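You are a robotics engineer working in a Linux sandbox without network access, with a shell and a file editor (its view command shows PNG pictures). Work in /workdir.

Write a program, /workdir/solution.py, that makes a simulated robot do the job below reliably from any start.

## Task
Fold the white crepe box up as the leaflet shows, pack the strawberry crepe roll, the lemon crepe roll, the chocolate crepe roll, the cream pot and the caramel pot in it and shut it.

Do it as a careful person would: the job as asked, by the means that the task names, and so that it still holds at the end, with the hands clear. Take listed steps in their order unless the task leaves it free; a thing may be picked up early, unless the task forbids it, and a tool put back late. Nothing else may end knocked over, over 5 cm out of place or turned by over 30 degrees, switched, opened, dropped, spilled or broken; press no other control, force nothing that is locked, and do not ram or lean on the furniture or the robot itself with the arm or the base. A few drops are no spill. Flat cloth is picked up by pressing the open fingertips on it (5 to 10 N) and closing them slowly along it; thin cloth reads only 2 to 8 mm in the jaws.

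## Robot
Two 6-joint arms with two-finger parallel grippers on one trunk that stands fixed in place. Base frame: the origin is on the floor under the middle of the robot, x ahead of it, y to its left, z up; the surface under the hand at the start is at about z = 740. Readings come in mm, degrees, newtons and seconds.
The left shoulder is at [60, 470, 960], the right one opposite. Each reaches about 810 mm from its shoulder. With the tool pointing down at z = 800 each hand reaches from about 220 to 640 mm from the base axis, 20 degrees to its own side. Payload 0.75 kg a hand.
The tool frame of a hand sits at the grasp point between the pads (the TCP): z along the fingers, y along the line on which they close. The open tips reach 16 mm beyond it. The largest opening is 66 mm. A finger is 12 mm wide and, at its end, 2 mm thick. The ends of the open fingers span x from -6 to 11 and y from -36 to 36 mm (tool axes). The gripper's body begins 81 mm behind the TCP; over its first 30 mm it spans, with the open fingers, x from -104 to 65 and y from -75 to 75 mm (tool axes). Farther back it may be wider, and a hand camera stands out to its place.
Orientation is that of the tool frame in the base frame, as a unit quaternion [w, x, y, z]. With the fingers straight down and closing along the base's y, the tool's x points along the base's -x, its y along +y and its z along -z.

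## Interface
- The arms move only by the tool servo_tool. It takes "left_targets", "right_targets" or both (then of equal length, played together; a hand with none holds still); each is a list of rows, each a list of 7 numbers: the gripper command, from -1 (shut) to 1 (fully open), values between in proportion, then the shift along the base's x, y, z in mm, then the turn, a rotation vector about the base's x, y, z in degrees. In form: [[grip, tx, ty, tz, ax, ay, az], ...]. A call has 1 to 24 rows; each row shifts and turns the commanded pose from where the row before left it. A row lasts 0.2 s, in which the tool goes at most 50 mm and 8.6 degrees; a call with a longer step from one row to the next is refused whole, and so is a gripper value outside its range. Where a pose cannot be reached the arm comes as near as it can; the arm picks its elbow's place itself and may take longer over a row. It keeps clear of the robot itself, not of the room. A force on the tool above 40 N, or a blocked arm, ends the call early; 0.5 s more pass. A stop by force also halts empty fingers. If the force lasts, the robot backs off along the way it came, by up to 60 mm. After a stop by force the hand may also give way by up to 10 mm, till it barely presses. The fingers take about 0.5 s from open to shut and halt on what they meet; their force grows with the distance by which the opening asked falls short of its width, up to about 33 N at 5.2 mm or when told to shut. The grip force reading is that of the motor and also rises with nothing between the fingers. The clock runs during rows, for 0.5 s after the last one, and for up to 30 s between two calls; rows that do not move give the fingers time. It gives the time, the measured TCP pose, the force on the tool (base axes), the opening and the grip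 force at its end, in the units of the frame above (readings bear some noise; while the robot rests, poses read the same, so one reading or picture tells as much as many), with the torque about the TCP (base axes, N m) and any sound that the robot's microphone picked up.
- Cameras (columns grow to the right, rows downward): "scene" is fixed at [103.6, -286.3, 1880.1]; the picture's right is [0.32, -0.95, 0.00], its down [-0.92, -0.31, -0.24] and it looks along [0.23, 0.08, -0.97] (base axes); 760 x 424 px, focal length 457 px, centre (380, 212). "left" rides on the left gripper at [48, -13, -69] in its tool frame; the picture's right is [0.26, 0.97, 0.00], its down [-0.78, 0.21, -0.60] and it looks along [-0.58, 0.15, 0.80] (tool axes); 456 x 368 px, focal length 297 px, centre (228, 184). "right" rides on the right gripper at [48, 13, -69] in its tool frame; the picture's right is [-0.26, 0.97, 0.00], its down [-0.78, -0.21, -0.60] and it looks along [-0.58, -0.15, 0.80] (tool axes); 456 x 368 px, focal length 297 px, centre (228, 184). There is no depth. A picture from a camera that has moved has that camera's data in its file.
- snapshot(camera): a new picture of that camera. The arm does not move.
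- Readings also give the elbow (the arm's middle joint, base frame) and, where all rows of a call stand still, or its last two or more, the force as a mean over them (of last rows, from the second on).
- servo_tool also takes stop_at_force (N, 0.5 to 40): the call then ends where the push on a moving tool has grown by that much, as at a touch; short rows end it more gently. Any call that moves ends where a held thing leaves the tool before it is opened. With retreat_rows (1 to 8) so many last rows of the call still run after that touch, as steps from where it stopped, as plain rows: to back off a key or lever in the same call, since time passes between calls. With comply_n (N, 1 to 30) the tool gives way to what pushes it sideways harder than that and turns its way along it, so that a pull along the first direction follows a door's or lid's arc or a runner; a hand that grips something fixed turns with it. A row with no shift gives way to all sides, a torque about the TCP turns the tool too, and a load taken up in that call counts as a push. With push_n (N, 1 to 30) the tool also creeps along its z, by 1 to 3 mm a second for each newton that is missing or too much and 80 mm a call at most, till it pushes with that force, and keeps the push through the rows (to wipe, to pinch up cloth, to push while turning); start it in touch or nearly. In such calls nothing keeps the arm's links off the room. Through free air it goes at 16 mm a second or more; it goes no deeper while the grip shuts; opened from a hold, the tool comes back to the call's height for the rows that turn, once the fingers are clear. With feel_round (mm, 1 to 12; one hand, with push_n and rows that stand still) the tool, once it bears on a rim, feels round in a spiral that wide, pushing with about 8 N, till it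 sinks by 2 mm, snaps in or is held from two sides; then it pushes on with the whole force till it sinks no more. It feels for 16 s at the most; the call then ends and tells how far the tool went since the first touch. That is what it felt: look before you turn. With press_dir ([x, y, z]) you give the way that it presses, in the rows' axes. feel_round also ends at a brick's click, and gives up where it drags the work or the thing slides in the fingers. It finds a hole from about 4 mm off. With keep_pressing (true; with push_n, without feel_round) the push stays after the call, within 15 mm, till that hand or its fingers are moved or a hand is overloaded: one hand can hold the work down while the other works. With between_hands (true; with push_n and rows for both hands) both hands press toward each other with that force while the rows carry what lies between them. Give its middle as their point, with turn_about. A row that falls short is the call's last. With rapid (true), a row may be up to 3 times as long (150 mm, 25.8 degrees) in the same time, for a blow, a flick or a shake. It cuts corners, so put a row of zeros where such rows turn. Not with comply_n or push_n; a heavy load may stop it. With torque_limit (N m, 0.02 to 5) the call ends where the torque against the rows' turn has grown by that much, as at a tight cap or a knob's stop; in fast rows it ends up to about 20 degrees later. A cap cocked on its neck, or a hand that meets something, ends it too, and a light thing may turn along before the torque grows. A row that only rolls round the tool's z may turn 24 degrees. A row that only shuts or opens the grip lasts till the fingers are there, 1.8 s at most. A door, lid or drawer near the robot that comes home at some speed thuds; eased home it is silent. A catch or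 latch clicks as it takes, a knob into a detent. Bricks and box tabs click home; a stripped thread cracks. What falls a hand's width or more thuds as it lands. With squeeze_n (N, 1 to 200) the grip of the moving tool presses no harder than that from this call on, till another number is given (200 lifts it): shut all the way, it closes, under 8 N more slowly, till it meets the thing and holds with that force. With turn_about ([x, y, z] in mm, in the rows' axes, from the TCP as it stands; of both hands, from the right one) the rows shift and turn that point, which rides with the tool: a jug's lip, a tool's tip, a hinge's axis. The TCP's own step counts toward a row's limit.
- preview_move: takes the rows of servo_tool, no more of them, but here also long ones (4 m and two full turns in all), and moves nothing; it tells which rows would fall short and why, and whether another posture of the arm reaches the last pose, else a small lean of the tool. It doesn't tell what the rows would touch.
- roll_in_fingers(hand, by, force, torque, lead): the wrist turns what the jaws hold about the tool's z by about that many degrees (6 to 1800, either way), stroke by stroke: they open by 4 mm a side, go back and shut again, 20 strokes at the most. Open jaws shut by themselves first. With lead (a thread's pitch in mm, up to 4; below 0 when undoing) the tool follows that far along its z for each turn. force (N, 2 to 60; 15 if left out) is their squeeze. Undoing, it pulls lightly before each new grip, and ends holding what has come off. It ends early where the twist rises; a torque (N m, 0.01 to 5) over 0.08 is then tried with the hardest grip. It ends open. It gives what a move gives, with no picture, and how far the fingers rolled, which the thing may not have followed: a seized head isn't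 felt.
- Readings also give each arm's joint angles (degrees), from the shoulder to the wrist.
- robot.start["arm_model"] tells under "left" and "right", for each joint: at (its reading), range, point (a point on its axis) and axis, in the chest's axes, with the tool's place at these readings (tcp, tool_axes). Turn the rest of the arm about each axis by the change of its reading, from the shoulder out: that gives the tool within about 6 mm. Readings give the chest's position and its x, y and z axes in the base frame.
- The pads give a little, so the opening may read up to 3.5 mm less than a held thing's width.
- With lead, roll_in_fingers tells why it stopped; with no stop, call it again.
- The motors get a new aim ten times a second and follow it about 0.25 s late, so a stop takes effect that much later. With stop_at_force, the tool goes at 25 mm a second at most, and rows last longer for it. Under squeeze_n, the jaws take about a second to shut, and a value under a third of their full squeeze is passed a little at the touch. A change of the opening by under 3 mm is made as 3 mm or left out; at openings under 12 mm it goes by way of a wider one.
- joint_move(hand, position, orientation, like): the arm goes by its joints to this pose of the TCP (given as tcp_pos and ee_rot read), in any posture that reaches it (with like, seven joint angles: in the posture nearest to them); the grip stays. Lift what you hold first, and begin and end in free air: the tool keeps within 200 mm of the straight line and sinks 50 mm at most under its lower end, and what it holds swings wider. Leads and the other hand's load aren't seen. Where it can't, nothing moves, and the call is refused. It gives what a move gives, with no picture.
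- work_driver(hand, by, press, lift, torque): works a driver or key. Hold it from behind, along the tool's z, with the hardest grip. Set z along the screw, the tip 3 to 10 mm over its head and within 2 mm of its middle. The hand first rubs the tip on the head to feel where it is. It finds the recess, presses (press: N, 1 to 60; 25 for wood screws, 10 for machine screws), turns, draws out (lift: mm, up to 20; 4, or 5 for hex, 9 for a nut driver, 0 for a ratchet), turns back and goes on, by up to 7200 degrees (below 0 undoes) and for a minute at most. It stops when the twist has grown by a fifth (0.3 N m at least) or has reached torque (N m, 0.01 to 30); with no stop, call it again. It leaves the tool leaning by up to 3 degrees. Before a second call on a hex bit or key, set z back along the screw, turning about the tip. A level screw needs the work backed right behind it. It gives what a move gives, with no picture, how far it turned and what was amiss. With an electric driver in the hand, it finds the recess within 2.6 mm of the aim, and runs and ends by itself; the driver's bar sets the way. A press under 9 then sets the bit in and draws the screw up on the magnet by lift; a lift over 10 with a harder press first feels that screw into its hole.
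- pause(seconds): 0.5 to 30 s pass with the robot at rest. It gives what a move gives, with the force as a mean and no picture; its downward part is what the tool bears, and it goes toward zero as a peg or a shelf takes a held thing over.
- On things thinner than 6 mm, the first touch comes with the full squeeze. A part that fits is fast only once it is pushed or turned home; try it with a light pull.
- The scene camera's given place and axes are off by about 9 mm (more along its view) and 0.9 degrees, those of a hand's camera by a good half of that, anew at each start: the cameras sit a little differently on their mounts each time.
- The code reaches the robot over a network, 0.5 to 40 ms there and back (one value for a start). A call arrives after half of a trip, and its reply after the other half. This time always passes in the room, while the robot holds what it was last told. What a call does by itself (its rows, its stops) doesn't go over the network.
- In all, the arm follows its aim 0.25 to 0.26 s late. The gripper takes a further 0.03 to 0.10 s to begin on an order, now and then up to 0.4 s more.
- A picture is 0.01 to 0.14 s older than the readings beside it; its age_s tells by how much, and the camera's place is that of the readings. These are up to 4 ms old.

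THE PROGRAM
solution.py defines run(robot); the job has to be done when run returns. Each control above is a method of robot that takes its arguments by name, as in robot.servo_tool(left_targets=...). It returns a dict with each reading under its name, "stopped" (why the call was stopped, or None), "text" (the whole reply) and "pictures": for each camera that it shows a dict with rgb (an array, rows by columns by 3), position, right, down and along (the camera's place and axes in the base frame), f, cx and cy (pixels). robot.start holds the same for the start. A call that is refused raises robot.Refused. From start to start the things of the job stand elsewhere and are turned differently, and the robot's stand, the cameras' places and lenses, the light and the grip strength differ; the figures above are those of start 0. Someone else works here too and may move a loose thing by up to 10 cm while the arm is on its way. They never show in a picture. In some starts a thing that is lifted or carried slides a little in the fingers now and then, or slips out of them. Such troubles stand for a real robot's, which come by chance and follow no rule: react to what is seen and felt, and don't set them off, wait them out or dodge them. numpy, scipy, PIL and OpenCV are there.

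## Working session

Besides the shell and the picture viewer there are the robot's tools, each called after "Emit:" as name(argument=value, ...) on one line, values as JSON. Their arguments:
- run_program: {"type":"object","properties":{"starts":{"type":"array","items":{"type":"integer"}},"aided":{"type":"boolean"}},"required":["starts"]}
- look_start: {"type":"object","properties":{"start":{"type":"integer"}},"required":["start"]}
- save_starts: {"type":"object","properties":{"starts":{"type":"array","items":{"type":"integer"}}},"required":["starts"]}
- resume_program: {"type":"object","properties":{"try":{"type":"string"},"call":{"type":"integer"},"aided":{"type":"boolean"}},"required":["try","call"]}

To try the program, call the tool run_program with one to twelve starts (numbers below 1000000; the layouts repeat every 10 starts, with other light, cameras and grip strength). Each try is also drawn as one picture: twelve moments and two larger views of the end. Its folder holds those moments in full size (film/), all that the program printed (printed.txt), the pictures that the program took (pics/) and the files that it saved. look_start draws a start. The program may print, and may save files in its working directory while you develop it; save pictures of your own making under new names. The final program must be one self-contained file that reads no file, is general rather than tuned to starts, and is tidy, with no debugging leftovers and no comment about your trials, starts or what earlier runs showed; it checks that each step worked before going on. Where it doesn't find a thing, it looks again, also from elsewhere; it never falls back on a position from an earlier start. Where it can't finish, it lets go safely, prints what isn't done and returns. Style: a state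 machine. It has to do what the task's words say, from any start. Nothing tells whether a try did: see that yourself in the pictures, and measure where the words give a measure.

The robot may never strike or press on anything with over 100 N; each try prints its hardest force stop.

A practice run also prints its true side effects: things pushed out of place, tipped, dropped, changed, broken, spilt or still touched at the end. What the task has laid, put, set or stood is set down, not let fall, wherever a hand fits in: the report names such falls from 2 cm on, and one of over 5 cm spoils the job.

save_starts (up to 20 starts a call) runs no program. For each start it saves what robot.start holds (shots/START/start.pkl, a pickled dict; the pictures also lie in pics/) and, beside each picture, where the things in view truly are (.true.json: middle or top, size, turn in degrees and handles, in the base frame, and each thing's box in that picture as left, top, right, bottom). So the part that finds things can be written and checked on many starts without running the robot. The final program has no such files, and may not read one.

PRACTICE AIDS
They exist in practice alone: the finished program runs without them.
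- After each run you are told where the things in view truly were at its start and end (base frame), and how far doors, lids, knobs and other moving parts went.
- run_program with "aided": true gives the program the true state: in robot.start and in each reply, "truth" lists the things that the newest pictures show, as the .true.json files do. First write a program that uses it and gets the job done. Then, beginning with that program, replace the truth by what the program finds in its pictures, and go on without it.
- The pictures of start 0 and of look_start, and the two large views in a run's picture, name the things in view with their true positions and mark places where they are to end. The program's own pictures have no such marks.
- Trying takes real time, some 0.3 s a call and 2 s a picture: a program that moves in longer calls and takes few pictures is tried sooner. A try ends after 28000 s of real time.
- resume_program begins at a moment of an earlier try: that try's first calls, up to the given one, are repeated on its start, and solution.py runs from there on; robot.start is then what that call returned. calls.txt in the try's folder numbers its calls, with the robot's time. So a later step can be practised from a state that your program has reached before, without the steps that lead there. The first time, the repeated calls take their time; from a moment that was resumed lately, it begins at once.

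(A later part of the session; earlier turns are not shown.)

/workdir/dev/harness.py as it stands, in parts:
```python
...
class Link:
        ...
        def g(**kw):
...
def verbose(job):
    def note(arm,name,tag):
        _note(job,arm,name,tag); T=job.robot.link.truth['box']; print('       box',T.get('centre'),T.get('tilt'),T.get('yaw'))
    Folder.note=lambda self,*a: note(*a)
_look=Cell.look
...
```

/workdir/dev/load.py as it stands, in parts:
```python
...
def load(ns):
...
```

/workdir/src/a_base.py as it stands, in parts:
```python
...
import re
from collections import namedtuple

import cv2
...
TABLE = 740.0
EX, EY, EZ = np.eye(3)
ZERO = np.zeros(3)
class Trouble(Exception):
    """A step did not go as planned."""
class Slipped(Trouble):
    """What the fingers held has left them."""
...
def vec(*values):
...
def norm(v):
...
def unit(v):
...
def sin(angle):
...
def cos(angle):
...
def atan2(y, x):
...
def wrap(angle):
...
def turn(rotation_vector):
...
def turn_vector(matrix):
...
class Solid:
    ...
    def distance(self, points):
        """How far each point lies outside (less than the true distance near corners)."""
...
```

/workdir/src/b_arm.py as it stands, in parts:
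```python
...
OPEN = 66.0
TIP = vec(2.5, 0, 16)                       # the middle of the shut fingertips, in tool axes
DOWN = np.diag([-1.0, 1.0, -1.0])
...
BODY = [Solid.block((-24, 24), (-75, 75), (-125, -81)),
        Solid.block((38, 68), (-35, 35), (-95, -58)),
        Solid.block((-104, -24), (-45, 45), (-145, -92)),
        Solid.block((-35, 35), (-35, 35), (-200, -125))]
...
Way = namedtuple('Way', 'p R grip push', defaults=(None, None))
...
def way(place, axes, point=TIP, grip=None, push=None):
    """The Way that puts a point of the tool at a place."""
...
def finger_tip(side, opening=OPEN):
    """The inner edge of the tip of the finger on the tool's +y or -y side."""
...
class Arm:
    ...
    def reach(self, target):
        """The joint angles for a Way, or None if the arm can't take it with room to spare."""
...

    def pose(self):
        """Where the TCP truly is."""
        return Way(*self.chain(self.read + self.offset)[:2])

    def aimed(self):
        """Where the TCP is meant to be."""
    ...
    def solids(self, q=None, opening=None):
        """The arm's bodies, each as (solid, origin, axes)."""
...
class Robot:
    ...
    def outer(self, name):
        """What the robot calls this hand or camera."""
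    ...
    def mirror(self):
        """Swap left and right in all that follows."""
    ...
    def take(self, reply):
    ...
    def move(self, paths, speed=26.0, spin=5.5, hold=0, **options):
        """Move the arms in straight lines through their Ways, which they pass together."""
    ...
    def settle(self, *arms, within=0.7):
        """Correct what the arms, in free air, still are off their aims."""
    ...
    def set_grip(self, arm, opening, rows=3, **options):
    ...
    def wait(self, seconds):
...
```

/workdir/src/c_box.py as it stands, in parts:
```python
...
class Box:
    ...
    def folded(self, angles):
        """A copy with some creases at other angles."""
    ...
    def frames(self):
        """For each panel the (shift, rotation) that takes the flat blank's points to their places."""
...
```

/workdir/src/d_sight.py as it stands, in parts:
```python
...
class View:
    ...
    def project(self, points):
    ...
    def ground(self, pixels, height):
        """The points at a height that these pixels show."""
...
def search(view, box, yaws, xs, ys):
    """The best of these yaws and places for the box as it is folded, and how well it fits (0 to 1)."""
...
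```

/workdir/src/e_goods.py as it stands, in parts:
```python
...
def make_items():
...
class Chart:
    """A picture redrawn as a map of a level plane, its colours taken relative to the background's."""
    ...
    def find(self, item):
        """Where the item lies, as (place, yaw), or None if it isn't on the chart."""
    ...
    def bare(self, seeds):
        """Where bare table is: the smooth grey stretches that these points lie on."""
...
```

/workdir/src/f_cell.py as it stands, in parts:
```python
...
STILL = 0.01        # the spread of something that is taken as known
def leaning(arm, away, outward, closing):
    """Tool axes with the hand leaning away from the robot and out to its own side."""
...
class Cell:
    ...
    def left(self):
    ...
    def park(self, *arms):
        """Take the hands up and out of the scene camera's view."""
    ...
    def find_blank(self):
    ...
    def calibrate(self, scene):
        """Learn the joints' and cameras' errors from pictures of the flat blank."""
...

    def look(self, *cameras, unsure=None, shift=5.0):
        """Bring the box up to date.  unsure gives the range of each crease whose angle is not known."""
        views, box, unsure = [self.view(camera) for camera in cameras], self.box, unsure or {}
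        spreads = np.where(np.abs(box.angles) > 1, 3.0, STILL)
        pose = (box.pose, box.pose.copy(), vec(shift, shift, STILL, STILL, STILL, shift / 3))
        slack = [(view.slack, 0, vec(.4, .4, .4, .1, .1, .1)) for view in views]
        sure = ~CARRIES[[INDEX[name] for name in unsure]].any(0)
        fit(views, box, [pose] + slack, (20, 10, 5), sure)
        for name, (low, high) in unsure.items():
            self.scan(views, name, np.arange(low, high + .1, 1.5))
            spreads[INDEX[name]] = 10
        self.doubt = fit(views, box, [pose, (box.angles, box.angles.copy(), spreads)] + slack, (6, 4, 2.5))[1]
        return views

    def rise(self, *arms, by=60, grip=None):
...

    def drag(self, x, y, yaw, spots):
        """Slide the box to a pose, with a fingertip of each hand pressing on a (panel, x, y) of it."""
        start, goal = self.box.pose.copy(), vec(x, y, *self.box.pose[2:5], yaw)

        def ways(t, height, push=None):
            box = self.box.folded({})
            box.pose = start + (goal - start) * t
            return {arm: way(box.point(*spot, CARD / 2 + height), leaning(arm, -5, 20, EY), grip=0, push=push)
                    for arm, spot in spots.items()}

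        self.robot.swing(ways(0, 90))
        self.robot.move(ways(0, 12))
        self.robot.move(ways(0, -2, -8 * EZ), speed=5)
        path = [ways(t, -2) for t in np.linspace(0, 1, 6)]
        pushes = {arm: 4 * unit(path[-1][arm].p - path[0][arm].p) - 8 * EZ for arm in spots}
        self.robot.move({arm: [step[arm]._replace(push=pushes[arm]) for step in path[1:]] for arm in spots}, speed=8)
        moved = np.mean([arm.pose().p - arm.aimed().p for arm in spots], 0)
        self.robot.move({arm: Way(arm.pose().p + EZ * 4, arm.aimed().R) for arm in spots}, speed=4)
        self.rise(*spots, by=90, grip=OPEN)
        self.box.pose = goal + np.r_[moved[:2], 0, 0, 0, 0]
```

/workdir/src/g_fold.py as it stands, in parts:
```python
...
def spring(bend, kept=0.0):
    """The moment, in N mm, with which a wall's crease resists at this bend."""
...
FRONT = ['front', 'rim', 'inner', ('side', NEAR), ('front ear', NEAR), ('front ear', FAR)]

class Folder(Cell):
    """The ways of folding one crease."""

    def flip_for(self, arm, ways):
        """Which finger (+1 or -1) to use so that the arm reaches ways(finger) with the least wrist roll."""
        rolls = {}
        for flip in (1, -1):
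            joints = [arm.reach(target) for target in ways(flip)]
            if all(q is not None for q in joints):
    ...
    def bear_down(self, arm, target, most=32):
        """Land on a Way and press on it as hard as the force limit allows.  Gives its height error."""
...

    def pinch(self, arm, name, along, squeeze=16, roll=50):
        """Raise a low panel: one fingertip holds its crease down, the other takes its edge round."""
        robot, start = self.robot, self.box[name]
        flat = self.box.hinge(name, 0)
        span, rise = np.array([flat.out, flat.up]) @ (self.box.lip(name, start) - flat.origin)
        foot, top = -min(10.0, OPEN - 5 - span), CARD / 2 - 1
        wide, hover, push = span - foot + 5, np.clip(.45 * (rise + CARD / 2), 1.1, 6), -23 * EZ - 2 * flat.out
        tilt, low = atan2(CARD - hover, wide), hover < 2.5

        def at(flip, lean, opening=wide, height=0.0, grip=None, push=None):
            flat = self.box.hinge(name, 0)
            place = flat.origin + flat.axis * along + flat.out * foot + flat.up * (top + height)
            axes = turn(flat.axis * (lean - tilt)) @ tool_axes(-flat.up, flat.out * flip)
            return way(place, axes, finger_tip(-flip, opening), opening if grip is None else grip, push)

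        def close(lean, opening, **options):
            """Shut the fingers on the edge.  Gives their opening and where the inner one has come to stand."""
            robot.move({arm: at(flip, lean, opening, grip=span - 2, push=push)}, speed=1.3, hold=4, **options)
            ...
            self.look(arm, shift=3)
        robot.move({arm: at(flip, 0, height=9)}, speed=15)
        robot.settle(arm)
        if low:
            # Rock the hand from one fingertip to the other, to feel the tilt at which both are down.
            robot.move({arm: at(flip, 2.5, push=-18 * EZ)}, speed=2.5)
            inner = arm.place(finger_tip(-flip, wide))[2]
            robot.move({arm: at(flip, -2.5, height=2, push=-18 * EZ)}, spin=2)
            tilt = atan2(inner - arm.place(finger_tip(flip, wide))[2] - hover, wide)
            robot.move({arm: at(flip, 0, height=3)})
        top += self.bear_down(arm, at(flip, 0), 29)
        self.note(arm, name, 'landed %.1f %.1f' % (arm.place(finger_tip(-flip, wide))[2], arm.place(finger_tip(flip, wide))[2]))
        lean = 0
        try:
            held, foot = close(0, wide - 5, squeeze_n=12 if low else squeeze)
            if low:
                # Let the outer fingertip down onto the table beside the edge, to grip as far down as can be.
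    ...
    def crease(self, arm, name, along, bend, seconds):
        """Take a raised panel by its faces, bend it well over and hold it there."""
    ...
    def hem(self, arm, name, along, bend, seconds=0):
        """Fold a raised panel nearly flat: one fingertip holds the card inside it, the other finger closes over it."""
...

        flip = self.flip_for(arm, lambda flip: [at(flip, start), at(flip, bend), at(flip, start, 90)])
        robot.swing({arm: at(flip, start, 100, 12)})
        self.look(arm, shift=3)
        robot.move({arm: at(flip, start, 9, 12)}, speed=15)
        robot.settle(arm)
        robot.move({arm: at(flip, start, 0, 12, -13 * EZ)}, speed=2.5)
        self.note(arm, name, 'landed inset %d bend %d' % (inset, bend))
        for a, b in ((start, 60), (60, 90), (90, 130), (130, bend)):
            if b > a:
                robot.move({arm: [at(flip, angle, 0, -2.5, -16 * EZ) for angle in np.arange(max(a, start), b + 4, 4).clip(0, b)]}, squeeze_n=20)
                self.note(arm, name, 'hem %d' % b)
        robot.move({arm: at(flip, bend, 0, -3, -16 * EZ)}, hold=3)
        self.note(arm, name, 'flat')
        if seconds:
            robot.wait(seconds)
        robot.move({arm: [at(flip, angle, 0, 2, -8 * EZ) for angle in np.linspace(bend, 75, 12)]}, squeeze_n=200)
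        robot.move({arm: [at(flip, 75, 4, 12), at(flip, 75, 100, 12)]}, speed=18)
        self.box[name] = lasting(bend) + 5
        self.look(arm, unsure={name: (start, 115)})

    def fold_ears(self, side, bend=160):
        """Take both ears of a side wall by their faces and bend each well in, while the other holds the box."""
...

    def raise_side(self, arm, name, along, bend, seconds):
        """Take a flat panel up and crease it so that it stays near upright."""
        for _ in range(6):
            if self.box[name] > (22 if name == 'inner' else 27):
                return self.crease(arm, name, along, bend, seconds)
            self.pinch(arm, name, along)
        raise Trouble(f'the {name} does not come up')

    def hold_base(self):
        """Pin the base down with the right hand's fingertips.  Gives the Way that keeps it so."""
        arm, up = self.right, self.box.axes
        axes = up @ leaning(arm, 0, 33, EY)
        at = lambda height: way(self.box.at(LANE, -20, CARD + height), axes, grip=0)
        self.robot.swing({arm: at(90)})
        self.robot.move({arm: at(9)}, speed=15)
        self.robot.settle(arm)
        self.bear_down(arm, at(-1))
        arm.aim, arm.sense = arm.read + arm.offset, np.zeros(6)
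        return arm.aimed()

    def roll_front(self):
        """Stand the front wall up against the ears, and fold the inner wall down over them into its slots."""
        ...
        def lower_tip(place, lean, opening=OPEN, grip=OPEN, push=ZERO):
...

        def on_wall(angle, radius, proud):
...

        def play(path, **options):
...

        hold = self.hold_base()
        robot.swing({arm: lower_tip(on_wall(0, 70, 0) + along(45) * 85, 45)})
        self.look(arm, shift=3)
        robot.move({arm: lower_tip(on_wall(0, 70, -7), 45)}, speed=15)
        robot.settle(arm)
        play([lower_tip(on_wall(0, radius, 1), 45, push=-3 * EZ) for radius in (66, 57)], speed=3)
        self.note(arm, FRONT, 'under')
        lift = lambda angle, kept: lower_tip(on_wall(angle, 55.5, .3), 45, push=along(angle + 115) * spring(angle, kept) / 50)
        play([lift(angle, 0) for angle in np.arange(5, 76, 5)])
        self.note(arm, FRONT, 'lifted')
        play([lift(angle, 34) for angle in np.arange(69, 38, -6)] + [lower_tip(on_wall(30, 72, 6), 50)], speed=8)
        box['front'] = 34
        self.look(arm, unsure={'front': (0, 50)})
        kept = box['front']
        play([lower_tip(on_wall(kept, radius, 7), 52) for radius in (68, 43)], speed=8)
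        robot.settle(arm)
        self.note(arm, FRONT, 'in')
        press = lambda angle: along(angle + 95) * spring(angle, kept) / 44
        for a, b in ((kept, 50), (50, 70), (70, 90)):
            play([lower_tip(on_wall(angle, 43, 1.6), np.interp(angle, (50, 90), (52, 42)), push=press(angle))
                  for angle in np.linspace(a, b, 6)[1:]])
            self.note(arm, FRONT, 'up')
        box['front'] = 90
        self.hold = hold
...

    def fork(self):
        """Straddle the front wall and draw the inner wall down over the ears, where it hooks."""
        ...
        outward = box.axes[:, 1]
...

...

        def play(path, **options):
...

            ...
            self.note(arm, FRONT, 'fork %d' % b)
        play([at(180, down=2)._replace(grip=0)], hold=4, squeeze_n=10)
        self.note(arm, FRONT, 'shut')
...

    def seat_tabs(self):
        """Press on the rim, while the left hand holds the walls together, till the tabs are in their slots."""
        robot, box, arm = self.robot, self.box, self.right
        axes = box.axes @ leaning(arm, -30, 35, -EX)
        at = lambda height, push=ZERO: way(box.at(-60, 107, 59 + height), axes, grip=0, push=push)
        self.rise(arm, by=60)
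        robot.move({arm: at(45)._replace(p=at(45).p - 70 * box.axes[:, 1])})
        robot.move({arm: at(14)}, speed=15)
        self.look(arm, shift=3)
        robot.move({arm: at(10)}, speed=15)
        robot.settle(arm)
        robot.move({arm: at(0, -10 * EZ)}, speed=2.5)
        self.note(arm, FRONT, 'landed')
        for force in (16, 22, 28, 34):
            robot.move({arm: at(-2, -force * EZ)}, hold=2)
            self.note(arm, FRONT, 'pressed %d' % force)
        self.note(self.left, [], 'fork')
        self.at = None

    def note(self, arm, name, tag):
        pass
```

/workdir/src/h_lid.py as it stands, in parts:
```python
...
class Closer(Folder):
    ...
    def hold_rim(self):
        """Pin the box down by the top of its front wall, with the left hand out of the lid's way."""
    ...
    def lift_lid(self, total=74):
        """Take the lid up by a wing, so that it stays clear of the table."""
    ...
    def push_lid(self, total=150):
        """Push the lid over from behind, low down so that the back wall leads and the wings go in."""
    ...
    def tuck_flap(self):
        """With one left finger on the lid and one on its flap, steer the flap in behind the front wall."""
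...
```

```bash
cd /workdir; python3 - <<'E'
s=open('src/f_cell.py').read()
a=s.index('    def drag(self')
s=s[:a]+'''    def drag(self, goal):
        """Slide the box to a pose, with a fingertip of each hand pressing on it."""
        robot, start = self.robot, self.box.pose.copy()
        spots = {self.left: [(x, 104.5, 57.5) for x in (0, -50, 50)] if self.box['front'] > 80 else
                 [(x, y, CARD) for y in (30, 65, -10) for x in (0, -45, 45)],
                 self.right: [(x, y, CARD) for y in (-260, -210, -310) for x in (0, 50, -50)]}

        def at(arm, spot, t, height, push=None):
            box = self.box.folded({})
            box.pose = start + (goal - start) * t
            return way(box.at(*spot[:2], spot[2] + height), leaning(arm, -5, 20, EY), grip=0, push=push)

        def unease(arm, spot):
            ends = [at(arm, spot, t, height) for t in (0, 1) for height in (0, 90)]
            joints = [arm.reach(end) for end in ends]
            if any(q is None for q in joints):
                return np.inf
            return max(0, 45 - min(q[2] for q in joints)) + max(0, 310 - ends[0].p[0]) / 2

        spots = {arm: min(choices, key=lambda spot: unease(arm, spot)) for arm, choices in spots.items()}
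        ways = lambda *args: {arm: at(arm, spot, *args) for arm, spot in spots.items()}
        robot.swing(ways(0, 90))
        self.look(self.left, shift=8)
        start = self.box.pose.copy()
        robot.move(ways(0, 12))
        robot.settle(*spots, within=1.5)
        robot.move(ways(0, -2, -8 * EZ), speed=5)
        path = [ways(t, -2) for t in np.linspace(0, 1, 6)]
        pushes = {arm: 1.5 * unit(path[-1][arm].p - path[0][arm].p + 1e-6) - 8 * EZ for arm in spots}
        robot.move({arm: [step[arm]._replace(push=pushes[arm]) for step in path[1:]] for arm in spots}, speed=8)
        for _ in range(3):
            misses = {arm: (path[-1][arm].p - arm.pose().p) * vec(1, 1, 0) for arm in spots}
            self.note(self.left, [], 'drag %s' % np.round(list(misses.values()))[:, :2].ravel())
            if max(map(norm, misses.values())) < 5:
                break
            robot.move({arm: Way(arm.aimed().p + .8 * misses[arm], arm.aimed().R, push=pushes[arm]) for arm in spots}, speed=4)
        miss = np.mean([path[-1][arm].p - arm.pose().p for arm in spots], 0)
        robot.move({arm: Way(arm.pose().p + EZ * 4, arm.aimed().R) for arm in spots}, speed=4)
        self.rise(*spots, by=90, grip=OPEN)
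        self.box.pose = goal - np.r_[miss[:2], 0, 0, 0, 0]
        self.look(*spots, shift=10)

    def let_go(self):
        """Open the hands and draw them back from wherever they are."""
        for arm in self.robot.arms:
            p, R = arm.pose()[:2]
            try:
                self.robot.move({arm: Way(p + EZ, R, min(OPEN, arm.opening + 16))}, hold=3, squeeze_n=200)
                if p[2] < TABLE + 200:
                    self.robot.move({arm: Way(p - 60 * R[:, 2], R)}, speed=12)
                    self.robot.move({arm: Way(p - 60 * R[:, 2] + 70 * EZ, R)})
            except Trouble:
                self.robot.play({arm: [(arm.aim + vec(0, -12, 0, 0, 0, 0), arm.grip, ZERO)]})

    def find_box(self):
        """Look from above for the box, which may have been moved."""
        self.park()
        view = self.view('scene')
        x, y, yaw = self.box.pose[[0, 1, 5]]
        offsets = np.arange(-18, 19) * 7
        self.box = search(view, self.box, yaw + np.arange(-45, 46, 3), x + offsets, y + offsets)[0]
        self.update([view], shift=8)
        return view

    def note(self, arm, name, tag):
        pass
'''
s=s.replace('''    def look(self, *cameras, unsure=None, shift=5.0):
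        """Bring the box up to date.  unsure gives the range of each crease whose angle is not known."""
        views, box, unsure = [self.view(camera) for camera in cameras], self.box, unsure or {}
''','''    def look(self, *cameras, **options):
        return self.update([self.view(camera) for camera in cameras], **options)

    def update(self, views, unsure=None, shift=5.0):
        """Bring the box up to date.  unsure gives the range of each crease whose angle is not known."""
        box, unsure = self.box, unsure or {}
''')
s=s.replace("""spreads = np.where(np.abs(box.angles) > 1, 3.0, STILL)""","""spreads = np.where(np.abs(box.angles) > 1, 1.0 if views[0].arm else STILL, STILL)""")
open('src/f_cell.py','w').write(s)

s=open('src/g_fold.py').read()
s=s.replace("class Folder(Cell):","class Folder(Packer):")
s=s.replace("def pinch(self, arm, name, along, squeeze=16, roll=50):","def pinch(self, arm, name, along, squeeze=16):")
s=s.replace("""        tilt, low = atan2(CARD - hover, wide), hover < 2.5
""","""        tilt, low = atan2(CARD - hover, wide), hover < 2.5
        roll = 50
""")
s=s.replace("tilt = atan2(inner - arm.place(finger_tip(flip, wide))[2] - hover, wide)","tilt = min(4.5, atan2(inner - arm.place(finger_tip(flip, wide))[2] - hover, wide))")
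s=s.replace("""        for a, b in ((start, 60), (60, 90), (90, 130), (130, bend)):
            if b > a:
                robot.move({arm: [at(flip, angle, 0, -2.5, -16 * EZ) for angle in np.arange(max(a, start), b + 4, 4).clip(0, b)]}, squeeze_n=20)
                self.note(arm, name, 'hem %d' % b)
""","""        robot.move({arm: [at(flip, angle, 0, -2.5, -16 * EZ) for angle in np.arange(start, bend, 4)]}, squeeze_n=20)
""")
a=s.index('    def raise_side(self'); b=s.index('    def hold_base(self')
s=s[:a]+s[b:]
a=s.index("        hold = self.hold_base()\n"); b=s.index("        kept = box['front']\n")
s=s[:a]+'''        hold = self.hold_base()
        robot.swing({arm: lower_tip(on_wall(box['front'], 72, 6) + along(45) * 85, 45)})
        self.look(arm, shift=3)
        if box['front'] < 22:
            start = box['front']
            robot.move({arm: lower_tip(on_wall(start, 70, -7), 45)}, speed=15)
            robot.settle(arm)
            play([lower_tip(on_wall(start, radius, 1), 45, push=-3 * EZ) for radius in (66, 57)], speed=3)
            self.note(arm, FRONT, 'under')
            lift = lambda angle, kept: lower_tip(on_wall(angle, 55.5, .3), 45, push=along(angle + 115) * spring(angle, kept) / 50)
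            play([lift(angle, 0) for angle in np.arange(start + 5, 76, 5)])
            self.note(arm, FRONT, 'lifted')
            play([lift(angle, 34) for angle in np.arange(69, 38, -6)] + [lower_tip(on_wall(30, 72, 6), 50)], speed=8)
            box['front'] = 34
            self.look(arm, unsure={'front': (0, 50)})
            if box['front'] < 22:
                raise Trouble('the front wall has not come up')
'''+s[b:]
s=s.replace("""        for a, b in ((kept, 50), (50, 70), (70, 90)):
            play([lower_tip(on_wall(angle, 43, 1.6), np.interp(angle, (50, 90), (52, 42)), push=press(angle))
                  for angle in np.linspace(a, b, 6)[1:]])
            self.note(arm, FRONT, 'up')
""","""        play([lower_tip(on_wall(angle, 43, 1.6), np.interp(angle, (50, 90), (52, 42)), push=press(angle))
              for angle in np.linspace(kept, 90, 16)[1:]])
        self.note(arm, FRONT, 'up')
""")
s=s.replace("hold=4, squeeze_n=10)","hold=4, squeeze_n=4)")
a=s.index('    def seat_tabs(self')
s=s[:a]+'''    def seat_tabs(self):
        """Press on the rim, while the left hand holds the walls together, till the tabs click into their slots."""
        robot, box, arm = self.robot, self.box, self.right
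        axes = box.axes @ leaning(arm, -30, 35, -EX)
        at = lambda shift, height: way(box.at(-60, 106 + shift, 59 + height), axes, grip=0)
        self.rise(arm, by=60)
        robot.move({arm: [at(-70, 45), at(0, 14)]}, speed=20)
        self.look(arm, shift=3)
        for shift in (0, 2, -2):
            robot.move({arm: at(shift, 8)}, speed=15)
            robot.settle(arm)
            self.bear_down(arm, at(shift, -2), most=33)
            robot.wait(4)
            self.note(arm, FRONT, 'pressed %.1f' % self.left.opening)
            robot.set_grip(self.left, 15, 4)
            robot.wait(2)
            self.note(arm, FRONT, 'loose %.1f' % self.left.opening)
            if robot.clicks >= 2:
                break
            robot.move({arm: at(shift, 6)})
            robot.set_grip(self.left, 0, 8, squeeze_n=4)
        robot.set_grip(self.left, 40, 4, squeeze_n=200)
        self.rise(*robot.arms, by=80)
        box['rim'], box['inner'] = 81, 98
'''
open('src/g_fold.py','w').write(s)
E
cat > src/f_pack.py <<'E'
# ----------------------------------------------------------------------------------- packing

PAD = TIP - vec(0, 0, 6)        # the point between the pads that is brought to an item's middle
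GENTLE = 3.5                    # the squeeze for soft things
CLEAR_X = 480.0                 # up to here nothing tall stands on the table
WORK_POSES = {'far': (365, 140), 'near': (405, 125), 'front': (368, 0), 'lid': (400, -15)}

Grasp = namedtuple('Grasp', 'cost arm heading along across')
Grasp.__doc__ = """A way to hold an item: the hand's turn from the item's length, and its leans."""


def grasp_way(grasp, item, place, yaw):
    axes = turn(EZ * (yaw + grasp.heading)) @ turn(EY * grasp.along) @ turn(EX * grasp.across) @ DOWN
    return way(place + EZ * abs(grasp.across) / 4, axes, PAD, min(OPEN, item.width + 24))


def viewpoint(target):
    """The Way from which the hand's camera has a good view of what it is about to take."""
    return Way(target.p + target.R @ vec(40, 0, -105), target.R, OPEN)


def drawn_in(target):
    """The same Way, but no farther out than where the table is clear of tall things."""
    return target._replace(p=np.minimum(target.p, vec(CLEAR_X, np.inf, np.inf)))


class Packer(Cell):
    """Finding, carrying and packing the rolls and pots."""

    def __init__(self, link):
        super().__init__(link)
        self.items = make_items()
        self.slots = {}
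        self.chart = self.bare = self.overhead = self.clutter = None

    def sight(self, arm, item, middle, half=150):
        """Look for an item round a place with a hand's camera."""
        return Chart(self.view(arm), middle, (half, half), 2).find(item)

    def seek(self, item):
        """Look for an item with the hands' cameras, from over the box and from all along the table."""
        for x, y in (self.box.pose[:2], (420, 250), (420, -250), (350, 480), (350, -480), (560, 430), (560, -430)):
            arm = self.left if y > 0 else self.right
            self.robot.swing({arm: Way(vec(x - 110, y + 40 * arm.side, TABLE + 220), leaning(arm, 0, 10, EY), OPEN)})
            found = self.sight(arm, item, vec(x, y, TABLE + 12), 260)
            self.park(arm)
            if found:
                return found
        raise Trouble(f'the {item.name} is not to be seen')

    def take_stock(self):
        """Find the box, the items, the bare table and what else stands on it."""
        self.overhead = self.find_box()
        chart = Chart(self.overhead, vec(540, 0, TABLE + 12), (360, 720), 3)
        for item in self.items:
            item.place, item.yaw = chart.find(item) or self.seek(item)
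        self.chart = Chart(self.overhead, vec(540, 0, TABLE), (360, 720), 3)
        self.bare = self.chart.bare(np.array([(x, y, 0) for x in range(340, 560, 30) for y in range(-480, 481, 30)]))
        points = self.chart.points
        known = self.bare | (points[..., 0] < CLEAR_X + 60) | (self.off_blank(points, [self.box.pose]) < 20)
        for item in self.items:
            known |= self.off_item(points, item) < 25
        known = cv2.morphologyEx(known.astype(np.uint8), cv2.MORPH_CLOSE, np.ones((9, 9)))
        self.clutter = np.clip(1 - cv2.distanceTransform(known, cv2.DIST_L2, 3) * chart.step / 25, 0, 1)

    @staticmethod
    def off_blank(points, poses):
        """How far these points lie outside the flat blank at any of these poses."""
        distances = []
        for pose in poses:
            local = (points - pose[:3]) @ turn(pose[5] * EZ)
            distances.append(np.maximum(np.abs(local[..., 0]) - 155, np.abs(local[..., 1] + 93.5) - 313.5))
        return np.min(distances, 0)

    @staticmethod
    def off_item(points, item):
        gaps = points[..., None, :2] - item.spine(item.place, item.yaw)[:, :2]
        return np.linalg.norm(gaps, axis=-1).min(-1) - item.width / 2

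    def work_pose(self, name):
        return vec(*WORK_POSES[name], TABLE + CARD / 2, 0, 0, 0)

    def sweep(self, names):
        """The poses that the box passes on its way to these work poses."""
        stops = [self.box.pose] + [self.work_pose(name) for name in names]
        return [a + (b - a) * t for a, b in zip(stops, stops[1:]) for t in np.linspace(0, 1, 5)]

    def in_box(self, item):
        local = (item.spine(item.place, item.yaw) - self.box.pose[:3]) @ self.box.axes
        return bool(np.abs(local[:, :2]).max() + item.width / 2 < 97)

    def obstacles(self, item):
        """Points on the tops of the box and of the other items."""
        points = [shift + np.linspace(a, b, 14) @ R.T for name, (shift, R) in self.box.frames().items()
                  for a, b in zip(PANELS[name].outline, np.roll(PANELS[name].outline, 1, 0))]
        ring = np.array([(cos(angle), sin(angle), 0) for angle in range(0, 360, 30)])
        for other in self.items:
            if other is not item:
                points += [point + 9 * EZ + ring * (other.width / 2 - 2) for point in other.spine(other.place, other.yaw)]
        points = np.vstack(points)
        return points[points[:, 2] > TABLE + 8]

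    def crowding(self, arm, target, obstacles):
        """How near the hand comes to other things at a Way: 0 if they are far, infinite if it can't go there."""
        q = arm.reach(target)
        if q is None:
            return np.inf
        parts = arm.solids(q, target.grip)[:-2]
        gap = min(solid.distance((obstacles - origin) @ axes).min() for solid, origin, axes in parts)
        corners = np.vstack([origin + solid.corners @ axes.T for solid, origin, axes in parts[:len(BODY)]])
        if gap < 2 or corners[:, 2].min() < TABLE + 15:
            return np.inf
        behind = self.overhead.ground(self.overhead.project(corners), TABLE)
        low = corners[:, 2] < TABLE + 220
        return max(0, 10 - gap) / 4 + max(0, 38 - q[2]) / 10 + (q[5] / 170) ** 2 + .7 * np.sum(self.chart.at(self.clutter, behind) * low)

    def grasps(self, item, skews, obstacles):
        """The ways to take an item where it lies, best first."""
        headings = [(heading, 0) for heading in range(0, 360, 20)] if item.round else [
            (flip + skew, skew) for flip in (0, 180) for skew in skews]
        found = []
        for arm in self.robot.arms:
            for (heading, skew), along, across in product(headings, range(-40, 41, 10), (0,) if item.round else (0, -10, 10)):
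                grasp = Grasp((along / 25) ** 2 + (across / 10) ** 2 + (skew / 15) ** 2, arm, heading, along, across)
                target = grasp_way(grasp, item, item.place, item.yaw)
                if all(arm.reach(pose) is not None for pose in (target, viewpoint(target), drawn_in(viewpoint(target)))):
                    found.append(grasp._replace(cost=grasp.cost + self.crowding(arm, target, obstacles)))
        return sorted((grasp for grasp in found if grasp.cost < np.inf), key=lambda grasp: grasp.cost)

    @staticmethod
    def route(start, end, obstacles):
        """Ways from one to the other that keep a held item just clear of what is below it."""
        bends = np.array([start.p, drawn_in(start).p, drawn_in(end).p, end.p])
        marks = np.r_[0, np.cumsum(np.linalg.norm(np.diff(bends, axis=0), axis=1) + 1e-3)]
        swing, path = turn_vector(end.R @ start.R.T), []
        for t in np.linspace(0, 1, int(marks[-1] / 40) + 3):
            p = vec(*(np.interp(t * marks[-1], marks, column) for column in bends.T))
            below = obstacles[np.linalg.norm(obstacles[:, :2] - p[:2], axis=1) < 140, 2]
            p[2] = start.p[2] + below.max(initial=TABLE + 8) + 12 - TABLE
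            path.append(Way(p, turn(swing * t) @ start.R))
        return path

    def plan(self, item, goals, skews=(0,)):
        """The best grasp, and the turn of the hand's heading, for bringing an item to one of these (cost, place, yaw)."""
        obstacles, best = self.obstacles(item), (np.inf, None)
        for grasp in self.grasps(item, skews, obstacles)[:60]:
            start = grasp_way(grasp, item, item.place, item.yaw)
            for cost, place, yaw in goals:
                for heading in range(0, 360, 30 if item.round else 180):
                    if grasp.cost + cost >= best[0]:
                        continue
                    end = grasp_way(grasp._replace(heading=heading), item, place, yaw)._replace(grip=item.width + 10)
                    total = grasp.cost + cost + self.crowding(grasp.arm, end, obstacles)
                    if total < best[0] and grasp.arm.follows([start, *self.route(start, end, obstacles), end]):
                        best = (total, (grasp, heading, place, yaw))
        return best[1]

    def pick(self, item, grasp):
        """Look at an item from near by and close the fingers on it."""
        robot, arm = self.robot, grasp.arm
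        above = viewpoint(grasp_way(grasp, item, item.place, item.yaw))
        robot.swing({arm: drawn_in(above)})
        robot.move({arm: above})
        found = self.sight(arm, item, item.place)
        if not found or norm(found[0] - item.place) > 25 or abs(sin(found[1] - item.yaw)) > .25:
            raise Trouble(f'the {item.name} is no longer where it was')
        item.place, item.yaw = found[0], item.yaw + wrap(2 * (found[1] - item.yaw)) / 2
        target = grasp_way(grasp, item, item.place, item.yaw)
        robot.move({arm: target._replace(p=target.p - 32 * target.R[:, 2])})
        robot.settle(arm, within=1.2)
        robot.move({arm: target}, speed=7)
        robot.settle(arm, within=1.5)
        self.note(arm, [], 'round %s %s' % (item.name, item.place))
        robot.set_grip(arm, 0, 6, squeeze_n=GENTLE)
        self.note(arm, [], 'held %s' % robot.link.last[robot.outer(arm.name) + '_grasp_force'])
        if not item.width - 9 < arm.opening < item.width + 9:
            raise Trouble(f'the fingers have missed the {item.name}')

    def carry(self, item, grasp, heading, place, yaw):
        """Take an item to a place and set it down there."""
        robot, arm = self.robot, grasp.arm
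        self.pick(item, grasp)
        obstacles, held = self.obstacles(item), arm.opening
        end = grasp_way(grasp._replace(heading=heading), item, place + 1.5 * EZ, yaw)._replace(grip=None)
        path = self.route(arm.aimed(), end, obstacles)
        try:
            robot.move({arm: path[0]}, speed=10, holding=True)
            robot.move({arm: path[1:]}, speed=20, holding=True)
            found = self.sight(arm, item, arm.place(PAD), 90)
            self.note(arm, [], 'over %s' % (found and found[0] - arm.place(PAD),))
            if arm.opening < held - 6:
                raise Slipped(f'the {item.name} has left the fingers')
            robot.move({arm: end._replace(p=end.p + 26 * EZ)}, speed=12, holding=True)
            robot.settle(arm, within=1.2)
            robot.move({arm: end}, speed=6, holding=True)
        except Slipped:
            raise
        robot.set_grip(arm, held + 11, 3, squeeze_n=200)
        self.note(arm, [], 'set down')
        above = viewpoint(end)
        robot.move({arm: [end._replace(p=end.p + 70 * EZ), drawn_in(above._replace(p=above.p + 20 * EZ))]}, speed=18)
        item.place, item.yaw = place, yaw

    def set_aside(self, item, poses):
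        """Move an item to a bare spot within easy reach, out of the way of the box at these poses."""
        room = cv2.distanceTransform(self.bare.astype(np.uint8), cv2.DIST_L2, 3) * self.chart.step
        goals = []
        for x, y, yaw in product(range(300, 661, 20), range(-640, 641, 20), (0,) if item.round else (0, 30, 60, 90, 120, 150)):
            place = vec(x, y, TABLE + 12)
            spine = item.spine(place, yaw)
            free = self.chart.at(room, spine).min() - item.width / 2
            if free > 6:
                free = min(free, self.off_blank(spine, poses).min() - item.width / 2 - 28)
            if free > 6:
                far = max(0, norm(place[:2] - vec(60, 470 * np.sign(y))) - 480)
                goals.append((norm(place - item.place) / 200 + far / 25 + max(0, 22 - free) / 6, place, yaw))
        plan = self.plan(item, sorted(goals, key=lambda goal: goal[0])[:25], (0, -15, 15, -30, 30))
        if not plan:
            raise Trouble(f'there is no way to move the {item.name} aside')
        self.carry(item, *plan)

    def clear_way(self, names):
        """Move aside what lies where the box is to be worked on."""
        for _ in range(2 * len(self.items)):
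            self.take_stock()
            poses = self.sweep(names)
            room = {item: self.off_blank(item.spine(item.place, item.yaw), poses[1:]).min() - item.width / 2
                    for item in self.items if not self.in_box(item)}
            if min(room.values(), default=np.inf) > 20:
                return
            self.set_aside(min(room, key=room.get), poses)
        raise Trouble('the table round the box does not get clear')

    def shift_box(self, name, within=14):
        """Have the box at one of its work poses, with a clear table round it."""
        goal = self.work_pose(name)
        for _ in range(4):
            if norm(self.box.pose[:2] - goal[:2]) < within and abs(self.box.pose[5]) < within / 3:
                return
            self.clear_way([name])
            self.drag(goal)
        raise Trouble('the box does not slide into place')

    def slot(self, item):
        """An item's place in the box: the rolls side by side, the pots in a row at their ends."""
        if not self.slots:
            side = np.sign(sum(other.place[1] for other in self.items if other.round)) or 1
            rows = [(x, -26 * side) for x in (50, 0, -50)] + [(x, 64 * side) for x in (31, -31)]
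            self.slots = dict(zip(self.items, rows))
        x, y = self.slots[item]
        return self.box.at(x, y - 1.5, CARD + 12), self.box.pose[5] + 90

    def pack(self, item):
        plan = self.plan(item, [(0, *self.slot(item))])
        if plan and plan[0].cost < 6:
            self.carry(item, *plan)
        else:
            self.set_aside(item, [self.box.pose])
E
python3 - <<'E'
s=open('/workdir/src/a_base.py').read()
s=s.replace("from collections import namedtuple\n","from collections import Counter, namedtuple\nfrom itertools import product\n")
open('/workdir/src/a_base.py','w').write(s)
s=open('/workdir/src/b_arm.py').read()
s=s.replace('''    def pose(self):
        """Where the TCP truly is."""''','''    def follows(self, path):
        """Whether the arm can pass through these Ways without its wrist swinging round between them."""
        joints = [self.reach(target) for target in path]
        return all(q is not None for q in joints) and np.abs(np.diff(joints, axis=0)).max() < 70

    def pose(self):
        """Where the TCP truly is."""''')
open('/workdir/src/b_arm.py','w').write(s)
E
cat > src/j_job.py <<'E'
# --------------------------------------------------------------------------------------- job

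class Job(Closer):
    """The state machine.  Each state does one piece of work, checks it and names the next state."""

    def survey(self):
        self.park()
        scene = self.find_blank()
        if cos(self.box.pose[5]) < 0:
            self.robot.mirror()
            scene = self.find_blank()
        self.box.pose[5] = wrap(self.box.pose[5])
        self.calibrate(scene)
        return 'make_room'

    def make_room(self):
        self.clear_way(list(WORK_POSES))
        return 'far_side'

    def raise_wall(self, name, pose, along, bend, seconds, enough):
        """Take a wall one stage further up.  Gives whether it stands."""
        if self.box[name] < enough:
            self.shift_box(pose, 22 if self.box[name] > 5 else 14)
            if self.box[name] < (22 if name == 'inner' else 27):
                self.pinch(self.left, name, along)
            else:
                self.crease(self.left, name, along, bend, seconds)
        return self.box[name] >= enough

    def far_side(self):
        return 'near_side' if self.raise_wall(('side', FAR), 'far', -72, 141, [20], 72) else 'far_side'

    def near_side(self):
        return 'inner_wall' if self.raise_wall(('side', NEAR), 'near', 72, 142, [20], 72) else 'near_side'

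    def inner_wall(self):
        return 'ears' if self.raise_wall('inner', 'near', -18, 140, [2], 55) else 'inner_wall'

    def ears(self):
        for side in (NEAR, FAR):
            if min(self.box[name, side] for name in ('front ear', 'back ear')) < 65:
                self.shift_box('front')
                self.fold_ears(side)
                return 'ears'
        return 'front_wall'

    def front_wall(self):
        self.shift_box('front', 20)
        self.robot.clicks = 0
        self.roll_front()
        self.fork()
        self.seat_tabs()
        self.look(self.left, unsure={'front': (30, 92)})
        if self.box['front'] < 83:
            raise Trouble('the front wall has not latched')
        return 'lid_edges'

    def lid_edges(self):
        for name, along, bend, enough in ((('wing', NEAR), -30, 170, 87), (('wing', FAR), 30, 170, 87), ('flap', 0, 125, 55)):
            if self.box[name] < enough:
                self.shift_box('lid', 22 if self.box['wing', NEAR] > 5 else 14)
                self.park(self.left)
                if self.box[name] < 30:
                    self.pinch(self.right, name, along)
                else:
                    self.hem(self.right, name, along, bend)
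                return 'lid_edges'
        return 'packing'

    def packing(self):
        self.take_stock()
        for item in self.items:
            if not self.in_box(item):
                self.pack(item)
                return 'packing'
        return 'shutting'

    def shutting(self):
        self.shift_box('lid', 22)
        self.hold_rim()
        self.lift_lid()
        self.park(self.right)
        self.look('scene', unsure={'back': (0, 30), 'lid': (0, 25)})
        self.push_lid()
        self.tuck_flap()
        self.park()
        self.robot.wait(5)
        self.look('scene')
        return 'done'

    def run(self, state='survey'):
        visits, troubles = Counter(), Counter()
        while state != 'done':
            visits[state] += 1
            try:
                if visits[state] > 30:
                    break
                state = self.step(state)
            except Trouble as trouble:
                print(f'{state}: {trouble}')
                troubles[state] += 1
                self.let_go()
                self.find_box()
                if troubles[state] > 2:
                    break
        if state != 'done':
            print(f'Not done: stopped at {state}.')

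    def step(self, state):
        return getattr(self, state)()
E
cat > tmp/p1.py <<'E'
import sys; sys.path.insert(0,'/workdir/dev')
from harness import *
# offline planning test
for s in range(10):
    data,T,mir,box=pickle.load(open(f'/workdir/runs/100_start{s}/items.pkl','rb'))
    n,truth,j=pickle.load(open(f'/workdir/runs/100_start{s}/st_cal.pkl','rb')); j.__class__=Job
    j.items=make_items(); j.slots={}; j.find_box=lambda: data[0][2]; j.box.pose[5]=wrap(j.box.pose[5])
    t0=time.time(); j.take_stock(); t1=time.time()-t0
    def carry(item,g,h,place,yaw):
        print('   ',item.name.split()[0],item.place[:2],item.yaw,'->',place[:2],round(yaw),g.arm.name[0],'c%.1f'%g.cost,g[2:],h,'%.1fs'%(time.time()-t0))
        if j.box['front']<80:
            item.place,item.yaw=place,yaw; j.bare&=j.off_item(j.chart.points,item)>8
        else: item.place,item.yaw=place,yaw
    j.carry=carry; j.take_stock=lambda:None
    print(s,'stock %.1f'%t1)
    try:
        t0=time.time(); j.clear_way(list(WORK_POSES))
        j.box.pose=j.work_pose('lid'); j.box=j.box.folded({'front':90,'rim':81,'inner':98,'flap':66,**{(n,k):90 for n in ('side','wing','front ear','back ear') for k in (NEAR,FAR)}})
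        for it in j.items:
            for k in range(3):
                if not j.in_box(it): t0=time.time(); j.pack(it)
    except Trouble as e: print('   !!',e)
E
sed -i 's/^Job=core.Job=.*/Job=core.Job/' dev/harness.py; sed -i 's/Folder.note=/Cell.note=/' dev/harness.py; python3 tmp/p1.py
```

```text
0 stock 1.8
    cream [ 348. -390.] 0.0 -> [ 420. -500.] 0 r c0.0 (20, 0, 0) 0 0.2s
    chocolate [ 621. -420.] 36.0 -> [ 540. -520.] 0 r c1.7 (0, -20, -10) 0 1.2s
    strawberry [444. 471.] 148.0 -> [450.    9.5] 90 l c1.3 (180, 0, 10) 180 0.0s
    lemon [648. 363.] 38.0 -> [400.    9.5] 90 l c4.1 (180, 10, 10) 180 0.0s
    chocolate [ 540. -520.] 0 -> [350.    9.5] 90 r c2.4 (0, 0, -10) 0 0.0s
    cream [ 420. -500.] 0 -> [431.  -80.5] 90 r c0.0 (0, 0, 0) 0 0.1s
    caramel [ 330. -507.] 0.0 -> [369.  -80.5] 90 r c0.0 (0, 0, 0) 0 0.3s
1 stock 1.6
    strawberry [381. 330.] 132.0 -> [420. 440.] 0 l c0.0 (180, 0, 0) 0 0.5s
    cream [ 342. -423.] 0.0 -> [ 360. -520.] 0 r c0.0 (0, 0, 0) 60 0.9s
    lemon [606. 351.] 86.0 -> [540. 480.] 90 l c0.2 (180, 0, 0) 180 1.4s
    strawberry [420. 440.] 0 -> [450.    9.5] 90 l c0.2 (0, -10, 0) 180 0.0s
    lemon [540. 480.] 90 -> [400.    9.5] 90 l c0.3 (180, 0, 0) 180 0.1s
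    chocolate [ 735. -396.] 112.0 -> [ 480. -520.] 150 r c8.3 (30, 40, -10) 0 0.3s
    chocolate [ 480. -520.] 150 -> [350.    9.5] 90 r c3.7 (0, 10, 0) 0 0.0s
    cream [ 360. -520.] 0 -> [431.  -80.5] 90 r c0.2 (60, 0, 0) 0 0.1s
    caramel [ 588. -492.] 0.0 -> [369.  -80.5] 90 r c1.5 (80, 20, 0) 0 0.1s
2 stock 1.5
    strawberry [ 432. -435.] 144.0 -> [ 420. -520.] 150 r c0.9 (0, 20, 0) 0 0.6s
    lemon [ 588. -420.] 132.0 -> [ 520. -520.] 90 r c1.7 (0, 30, 0) 0 1.5s
    chocolate [348. 390.] 28.0 -> [500. 440.] 0 l c0.1 (0, 0, 0) 0 2.0s
    strawberry [ 420. -520.] 150 -> [450.  -42.5] 90 r c0.9 (0, 0, 0) 0 0.0s
    lemon [ 520. -520.] 90 -> [400.  -42.5] 90 r c3.4 (0, 20, -10) 0 0.1s
    chocolate [500. 440.] 0 -> [350.  -42.5] 90 l c0.0 (0, 0, 0) 180 0.0s
    cream [345. 537.] 0.0 -> [431.   47.5] 90 l c0.0 (20, 0, 0) 180 0.1s
    caramel [474. 519.] 0.0 -> [369.   47.5] 90 l c0.4 (260, 10, 0) 180 0.2s
3 stock 1.7
    cream [ 486. -396.] 0.0 -> [ 400. -500.] 0 r c0.0 (0, 0, 0) 30 0.4s
    lemon [378. 345.] 18.0 -> [380. 480.] 30 l c0.1 (0, 0, 0) 0 0.9s
    chocolate [ 645. -339.] 160.0 -> [ 400. -580.] 30 r c0.7 (180, -20, 0) 0 1.5s
    strawberry [510. 456.] 4.0 -> [450.    9.5] 90 l c0.2 (0, -10, 0) 180 0.0s
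    lemon [380. 480.] 30 -> [400.    9.5] 90 l c0.0 (0, 0, 0) 180 0.0s
    chocolate [ 400. -580.] 30 -> [350.    9.5] 90 r c0.6 (180, 10, 0) 180 0.1s
    cream [ 400. -500.] 0 -> [431.  -80.5] 90 r c0.1 (40, 0, 0) 0 0.1s
    caramel [ 549. -501.] 0.0 -> [369.  -80.5] 90 r c1.3 (80, 20, 0) 0 0.1s
4 stock 1.6
    cream [ 306. -168.] 0.0 -> [ 360. -520.] 0 r c0.0 (60, 0, 0) 0 0.2s
    chocolate [ 405. -426.] 16.0 -> [ 420. -560.] 60 r c0.2 (0, 10, 0) 180 0.9s
    strawberry [408. 438.] 114.0 -> [450.    9.5] 90 l c0.4 (180, -10, 0) 180 0.1s
    lemon [696. 333.] 0.0 -> [400.    9.5] 90 l c1.6 (0, -20, 0) 180 0.0s
    chocolate [ 420. -560.] 60 -> [350.    9.5] 90 r c1.1 (0, 0, 0) 0 0.1s
    cream [ 360. -520.] 0 -> [431.  -80.5] 90 r c0.0 (0, 0, 0) 0 0.1s
    caramel [ 672. -336.] 0.0 -> [369.  -80.5] 90 r c0.5 (20, -10, 0) 0 0.1s
5 stock 1.9
    cream [ 570. -297.] 0.0 -> [ 520. -500.] 0 r c0.2 (20, 10, 0) 90 1.1s
    strawberry [315. 420.] 124.0 -> [320. 520.] 150 l c0.1 (180, 0, 0) 180 1.8s
    lemon [618. 378.] 6.0 -> [520. 440.] 0 l c2.7 (0, -20, 0) 0 2.6s
    strawberry [320. 520.] 150 -> [450.    9.5] 90 l c1.0 (180, 0, 10) 180 0.1s
    lemon [520. 440.] 0 -> [400.    9.5] 90 l c0.7 (0, -10, 0) 180 0.0s
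    chocolate [ 396. -504.] 166.0 -> [350.    9.5] 90 r c0.6 (180, -10, 0) 0 0.0s
    cream [ 520. -500.] 0 -> [431.  -80.5] 90 r c0.4 (80, 10, 0) 0 0.2s
    caramel [ 699. -273.] 0.0 -> [369.  -80.5] 90 r c2.2 (180, 30, 0) 0 0.1s
6 stock 2.0
    strawberry [339. 273.] 62.0 -> [380. 460.] 150 l c0.2 (180, 0, 0) 180 0.6s
    chocolate [ 591. -381.] 170.0 -> [ 520. -580.] 150 r c2.9 (180, -20, 10) 180 1.2s
    lemon [552. 363.] 166.0 -> [500. 460.] 60 l c0.7 (180, 20, 0) 180 2.5s
    strawberry [380. 460.] 150 -> [450.    9.5] 90 l c0.6 (180, -10, 0) 180 0.0s
    lemon [500. 460.] 60 -> [400.    9.5] 90 l c3.3 (180, 10, 10) 180 0.1s
    chocolate [ 520. -580.] 150 -> [350.    9.5] 90 r c0.0 (180, 0, 0) 0 0.0s
    cream [ 585. -522.] 0.0 -> [431.  -80.5] 90 r c0.1 (0, 0, 0) 0 0.1s
    caramel [ 447. -477.] 0.0 -> [369.  -80.5] 90 r c0.0 (0, 0, 0) 0 0.4s
7 stock 2.0
    cream [ 378. -390.] 0.0 -> [ 380. -500.] 0 r c0.0 (20, 0, 0) 330 0.3s
    caramel [ 309. -405.] 0.0 -> [ 300. -500.] 0 r c0.0 (20, 0, 0) 0 0.5s
    chocolate [ 540. -429.] 20.0 -> [ 480. -540.] 120 r c0.7 (0, 10, 0) 0 1.9s
    strawberry [375. 429.] 124.0 -> [400. 520.] 150 l c0.1 (180, 0, 0) 180 2.6s
    strawberry [400. 520.] 150 -> [450.    9.5] 90 l c0.3 (180, -10, 0) 180 0.1s
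    lemon [663. 462.] 116.0 -> [540. 460.] 150 l c7.0 (180, -20, 10) 180 0.4s
    lemon [540. 460.] 150 -> [400.    9.5] 90 l c0.1 (180, 0, 0) 180 0.0s
    chocolate [ 480. -540.] 120 -> [350.    9.5] 90 r c1.7 (0, 10, 0) 0 0.1s
    cream [ 380. -500.] 0 -> [431.  -80.5] 90 r c0.0 (20, 0, 0) 0 0.1s
    caramel [ 300. -500.] 0 -> [369.  -80.5] 90 r c0.0 (0, 0, 0) 0 0.3s
8 stock 1.8
    chocolate [ 414. -285.] 168.0 -> [ 340. -500.] 0 r c0.1 (180, 0, 0) 0 0.8s
    caramel [ 351. -363.] 0.0 -> [ 340. -580.] 0 r c0.0 (20, 0, 0) 330 1.3s
    cream [ 600. -291.] 0.0 -> [ 460. -500.] 0 r c1.9 (240, 30, 0) 210 1.7s
    strawberry [327. 465.] 80.0 -> [450.    9.5] 90 l c1.2 (0, 0, 10) 180 0.1s
    lemon [516. 483.] -6.0 -> [400.    9.5] 90 l c1.7 (0, -10, 10) 180 0.0s
    chocolate [ 340. -500.] 0 -> [350.    9.5] 90 r c0.0 (0, 0, 0) 0 0.0s
    cream [ 460. -500.] 0 -> [431.  -80.5] 90 r c0.4 (100, 10, 0) 0 0.5s
    caramel [ 340. -580.] 0 -> [369.  -80.5] 90 r c0.0 (340, 0, 0) 0 0.3s
9 stock 2.0
    chocolate [ 426. -327.] 112.0 -> [ 300. -500.] 0 r c0.3 (180, 0, 0) 0 0.9s
    lemon [624. 267.] 172.0 -> [540. 480.] 90 l c2.4 (0, 30, 0) 180 1.7s
    strawberry [444. 420.] 74.0 -> [340. 460.] 30 l c0.3 (180, 0, 0) 0 2.5s
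    strawberry [340. 460.] 30 -> [450.    9.5] 90 l c0.3 (0, -10, 0) 180 0.0s
    lemon [540. 480.] 90 -> [400.    9.5] 90 l c5.4 (180, 10, 10) 180 0.1s
    chocolate [ 300. -500.] 0 -> [350.    9.5] 90 r c0.0 (0, 0, 0) 0 0.0s
    cream [ 423. -513.] 0.0 -> [431.  -80.5] 90 r c0.0 (0, 0, 0) 0 0.2s
    caramel [ 579. -486.] 0.0 -> [369.  -80.5] 90 r c0.6 (120, 10, 0) 0 0.1s
```

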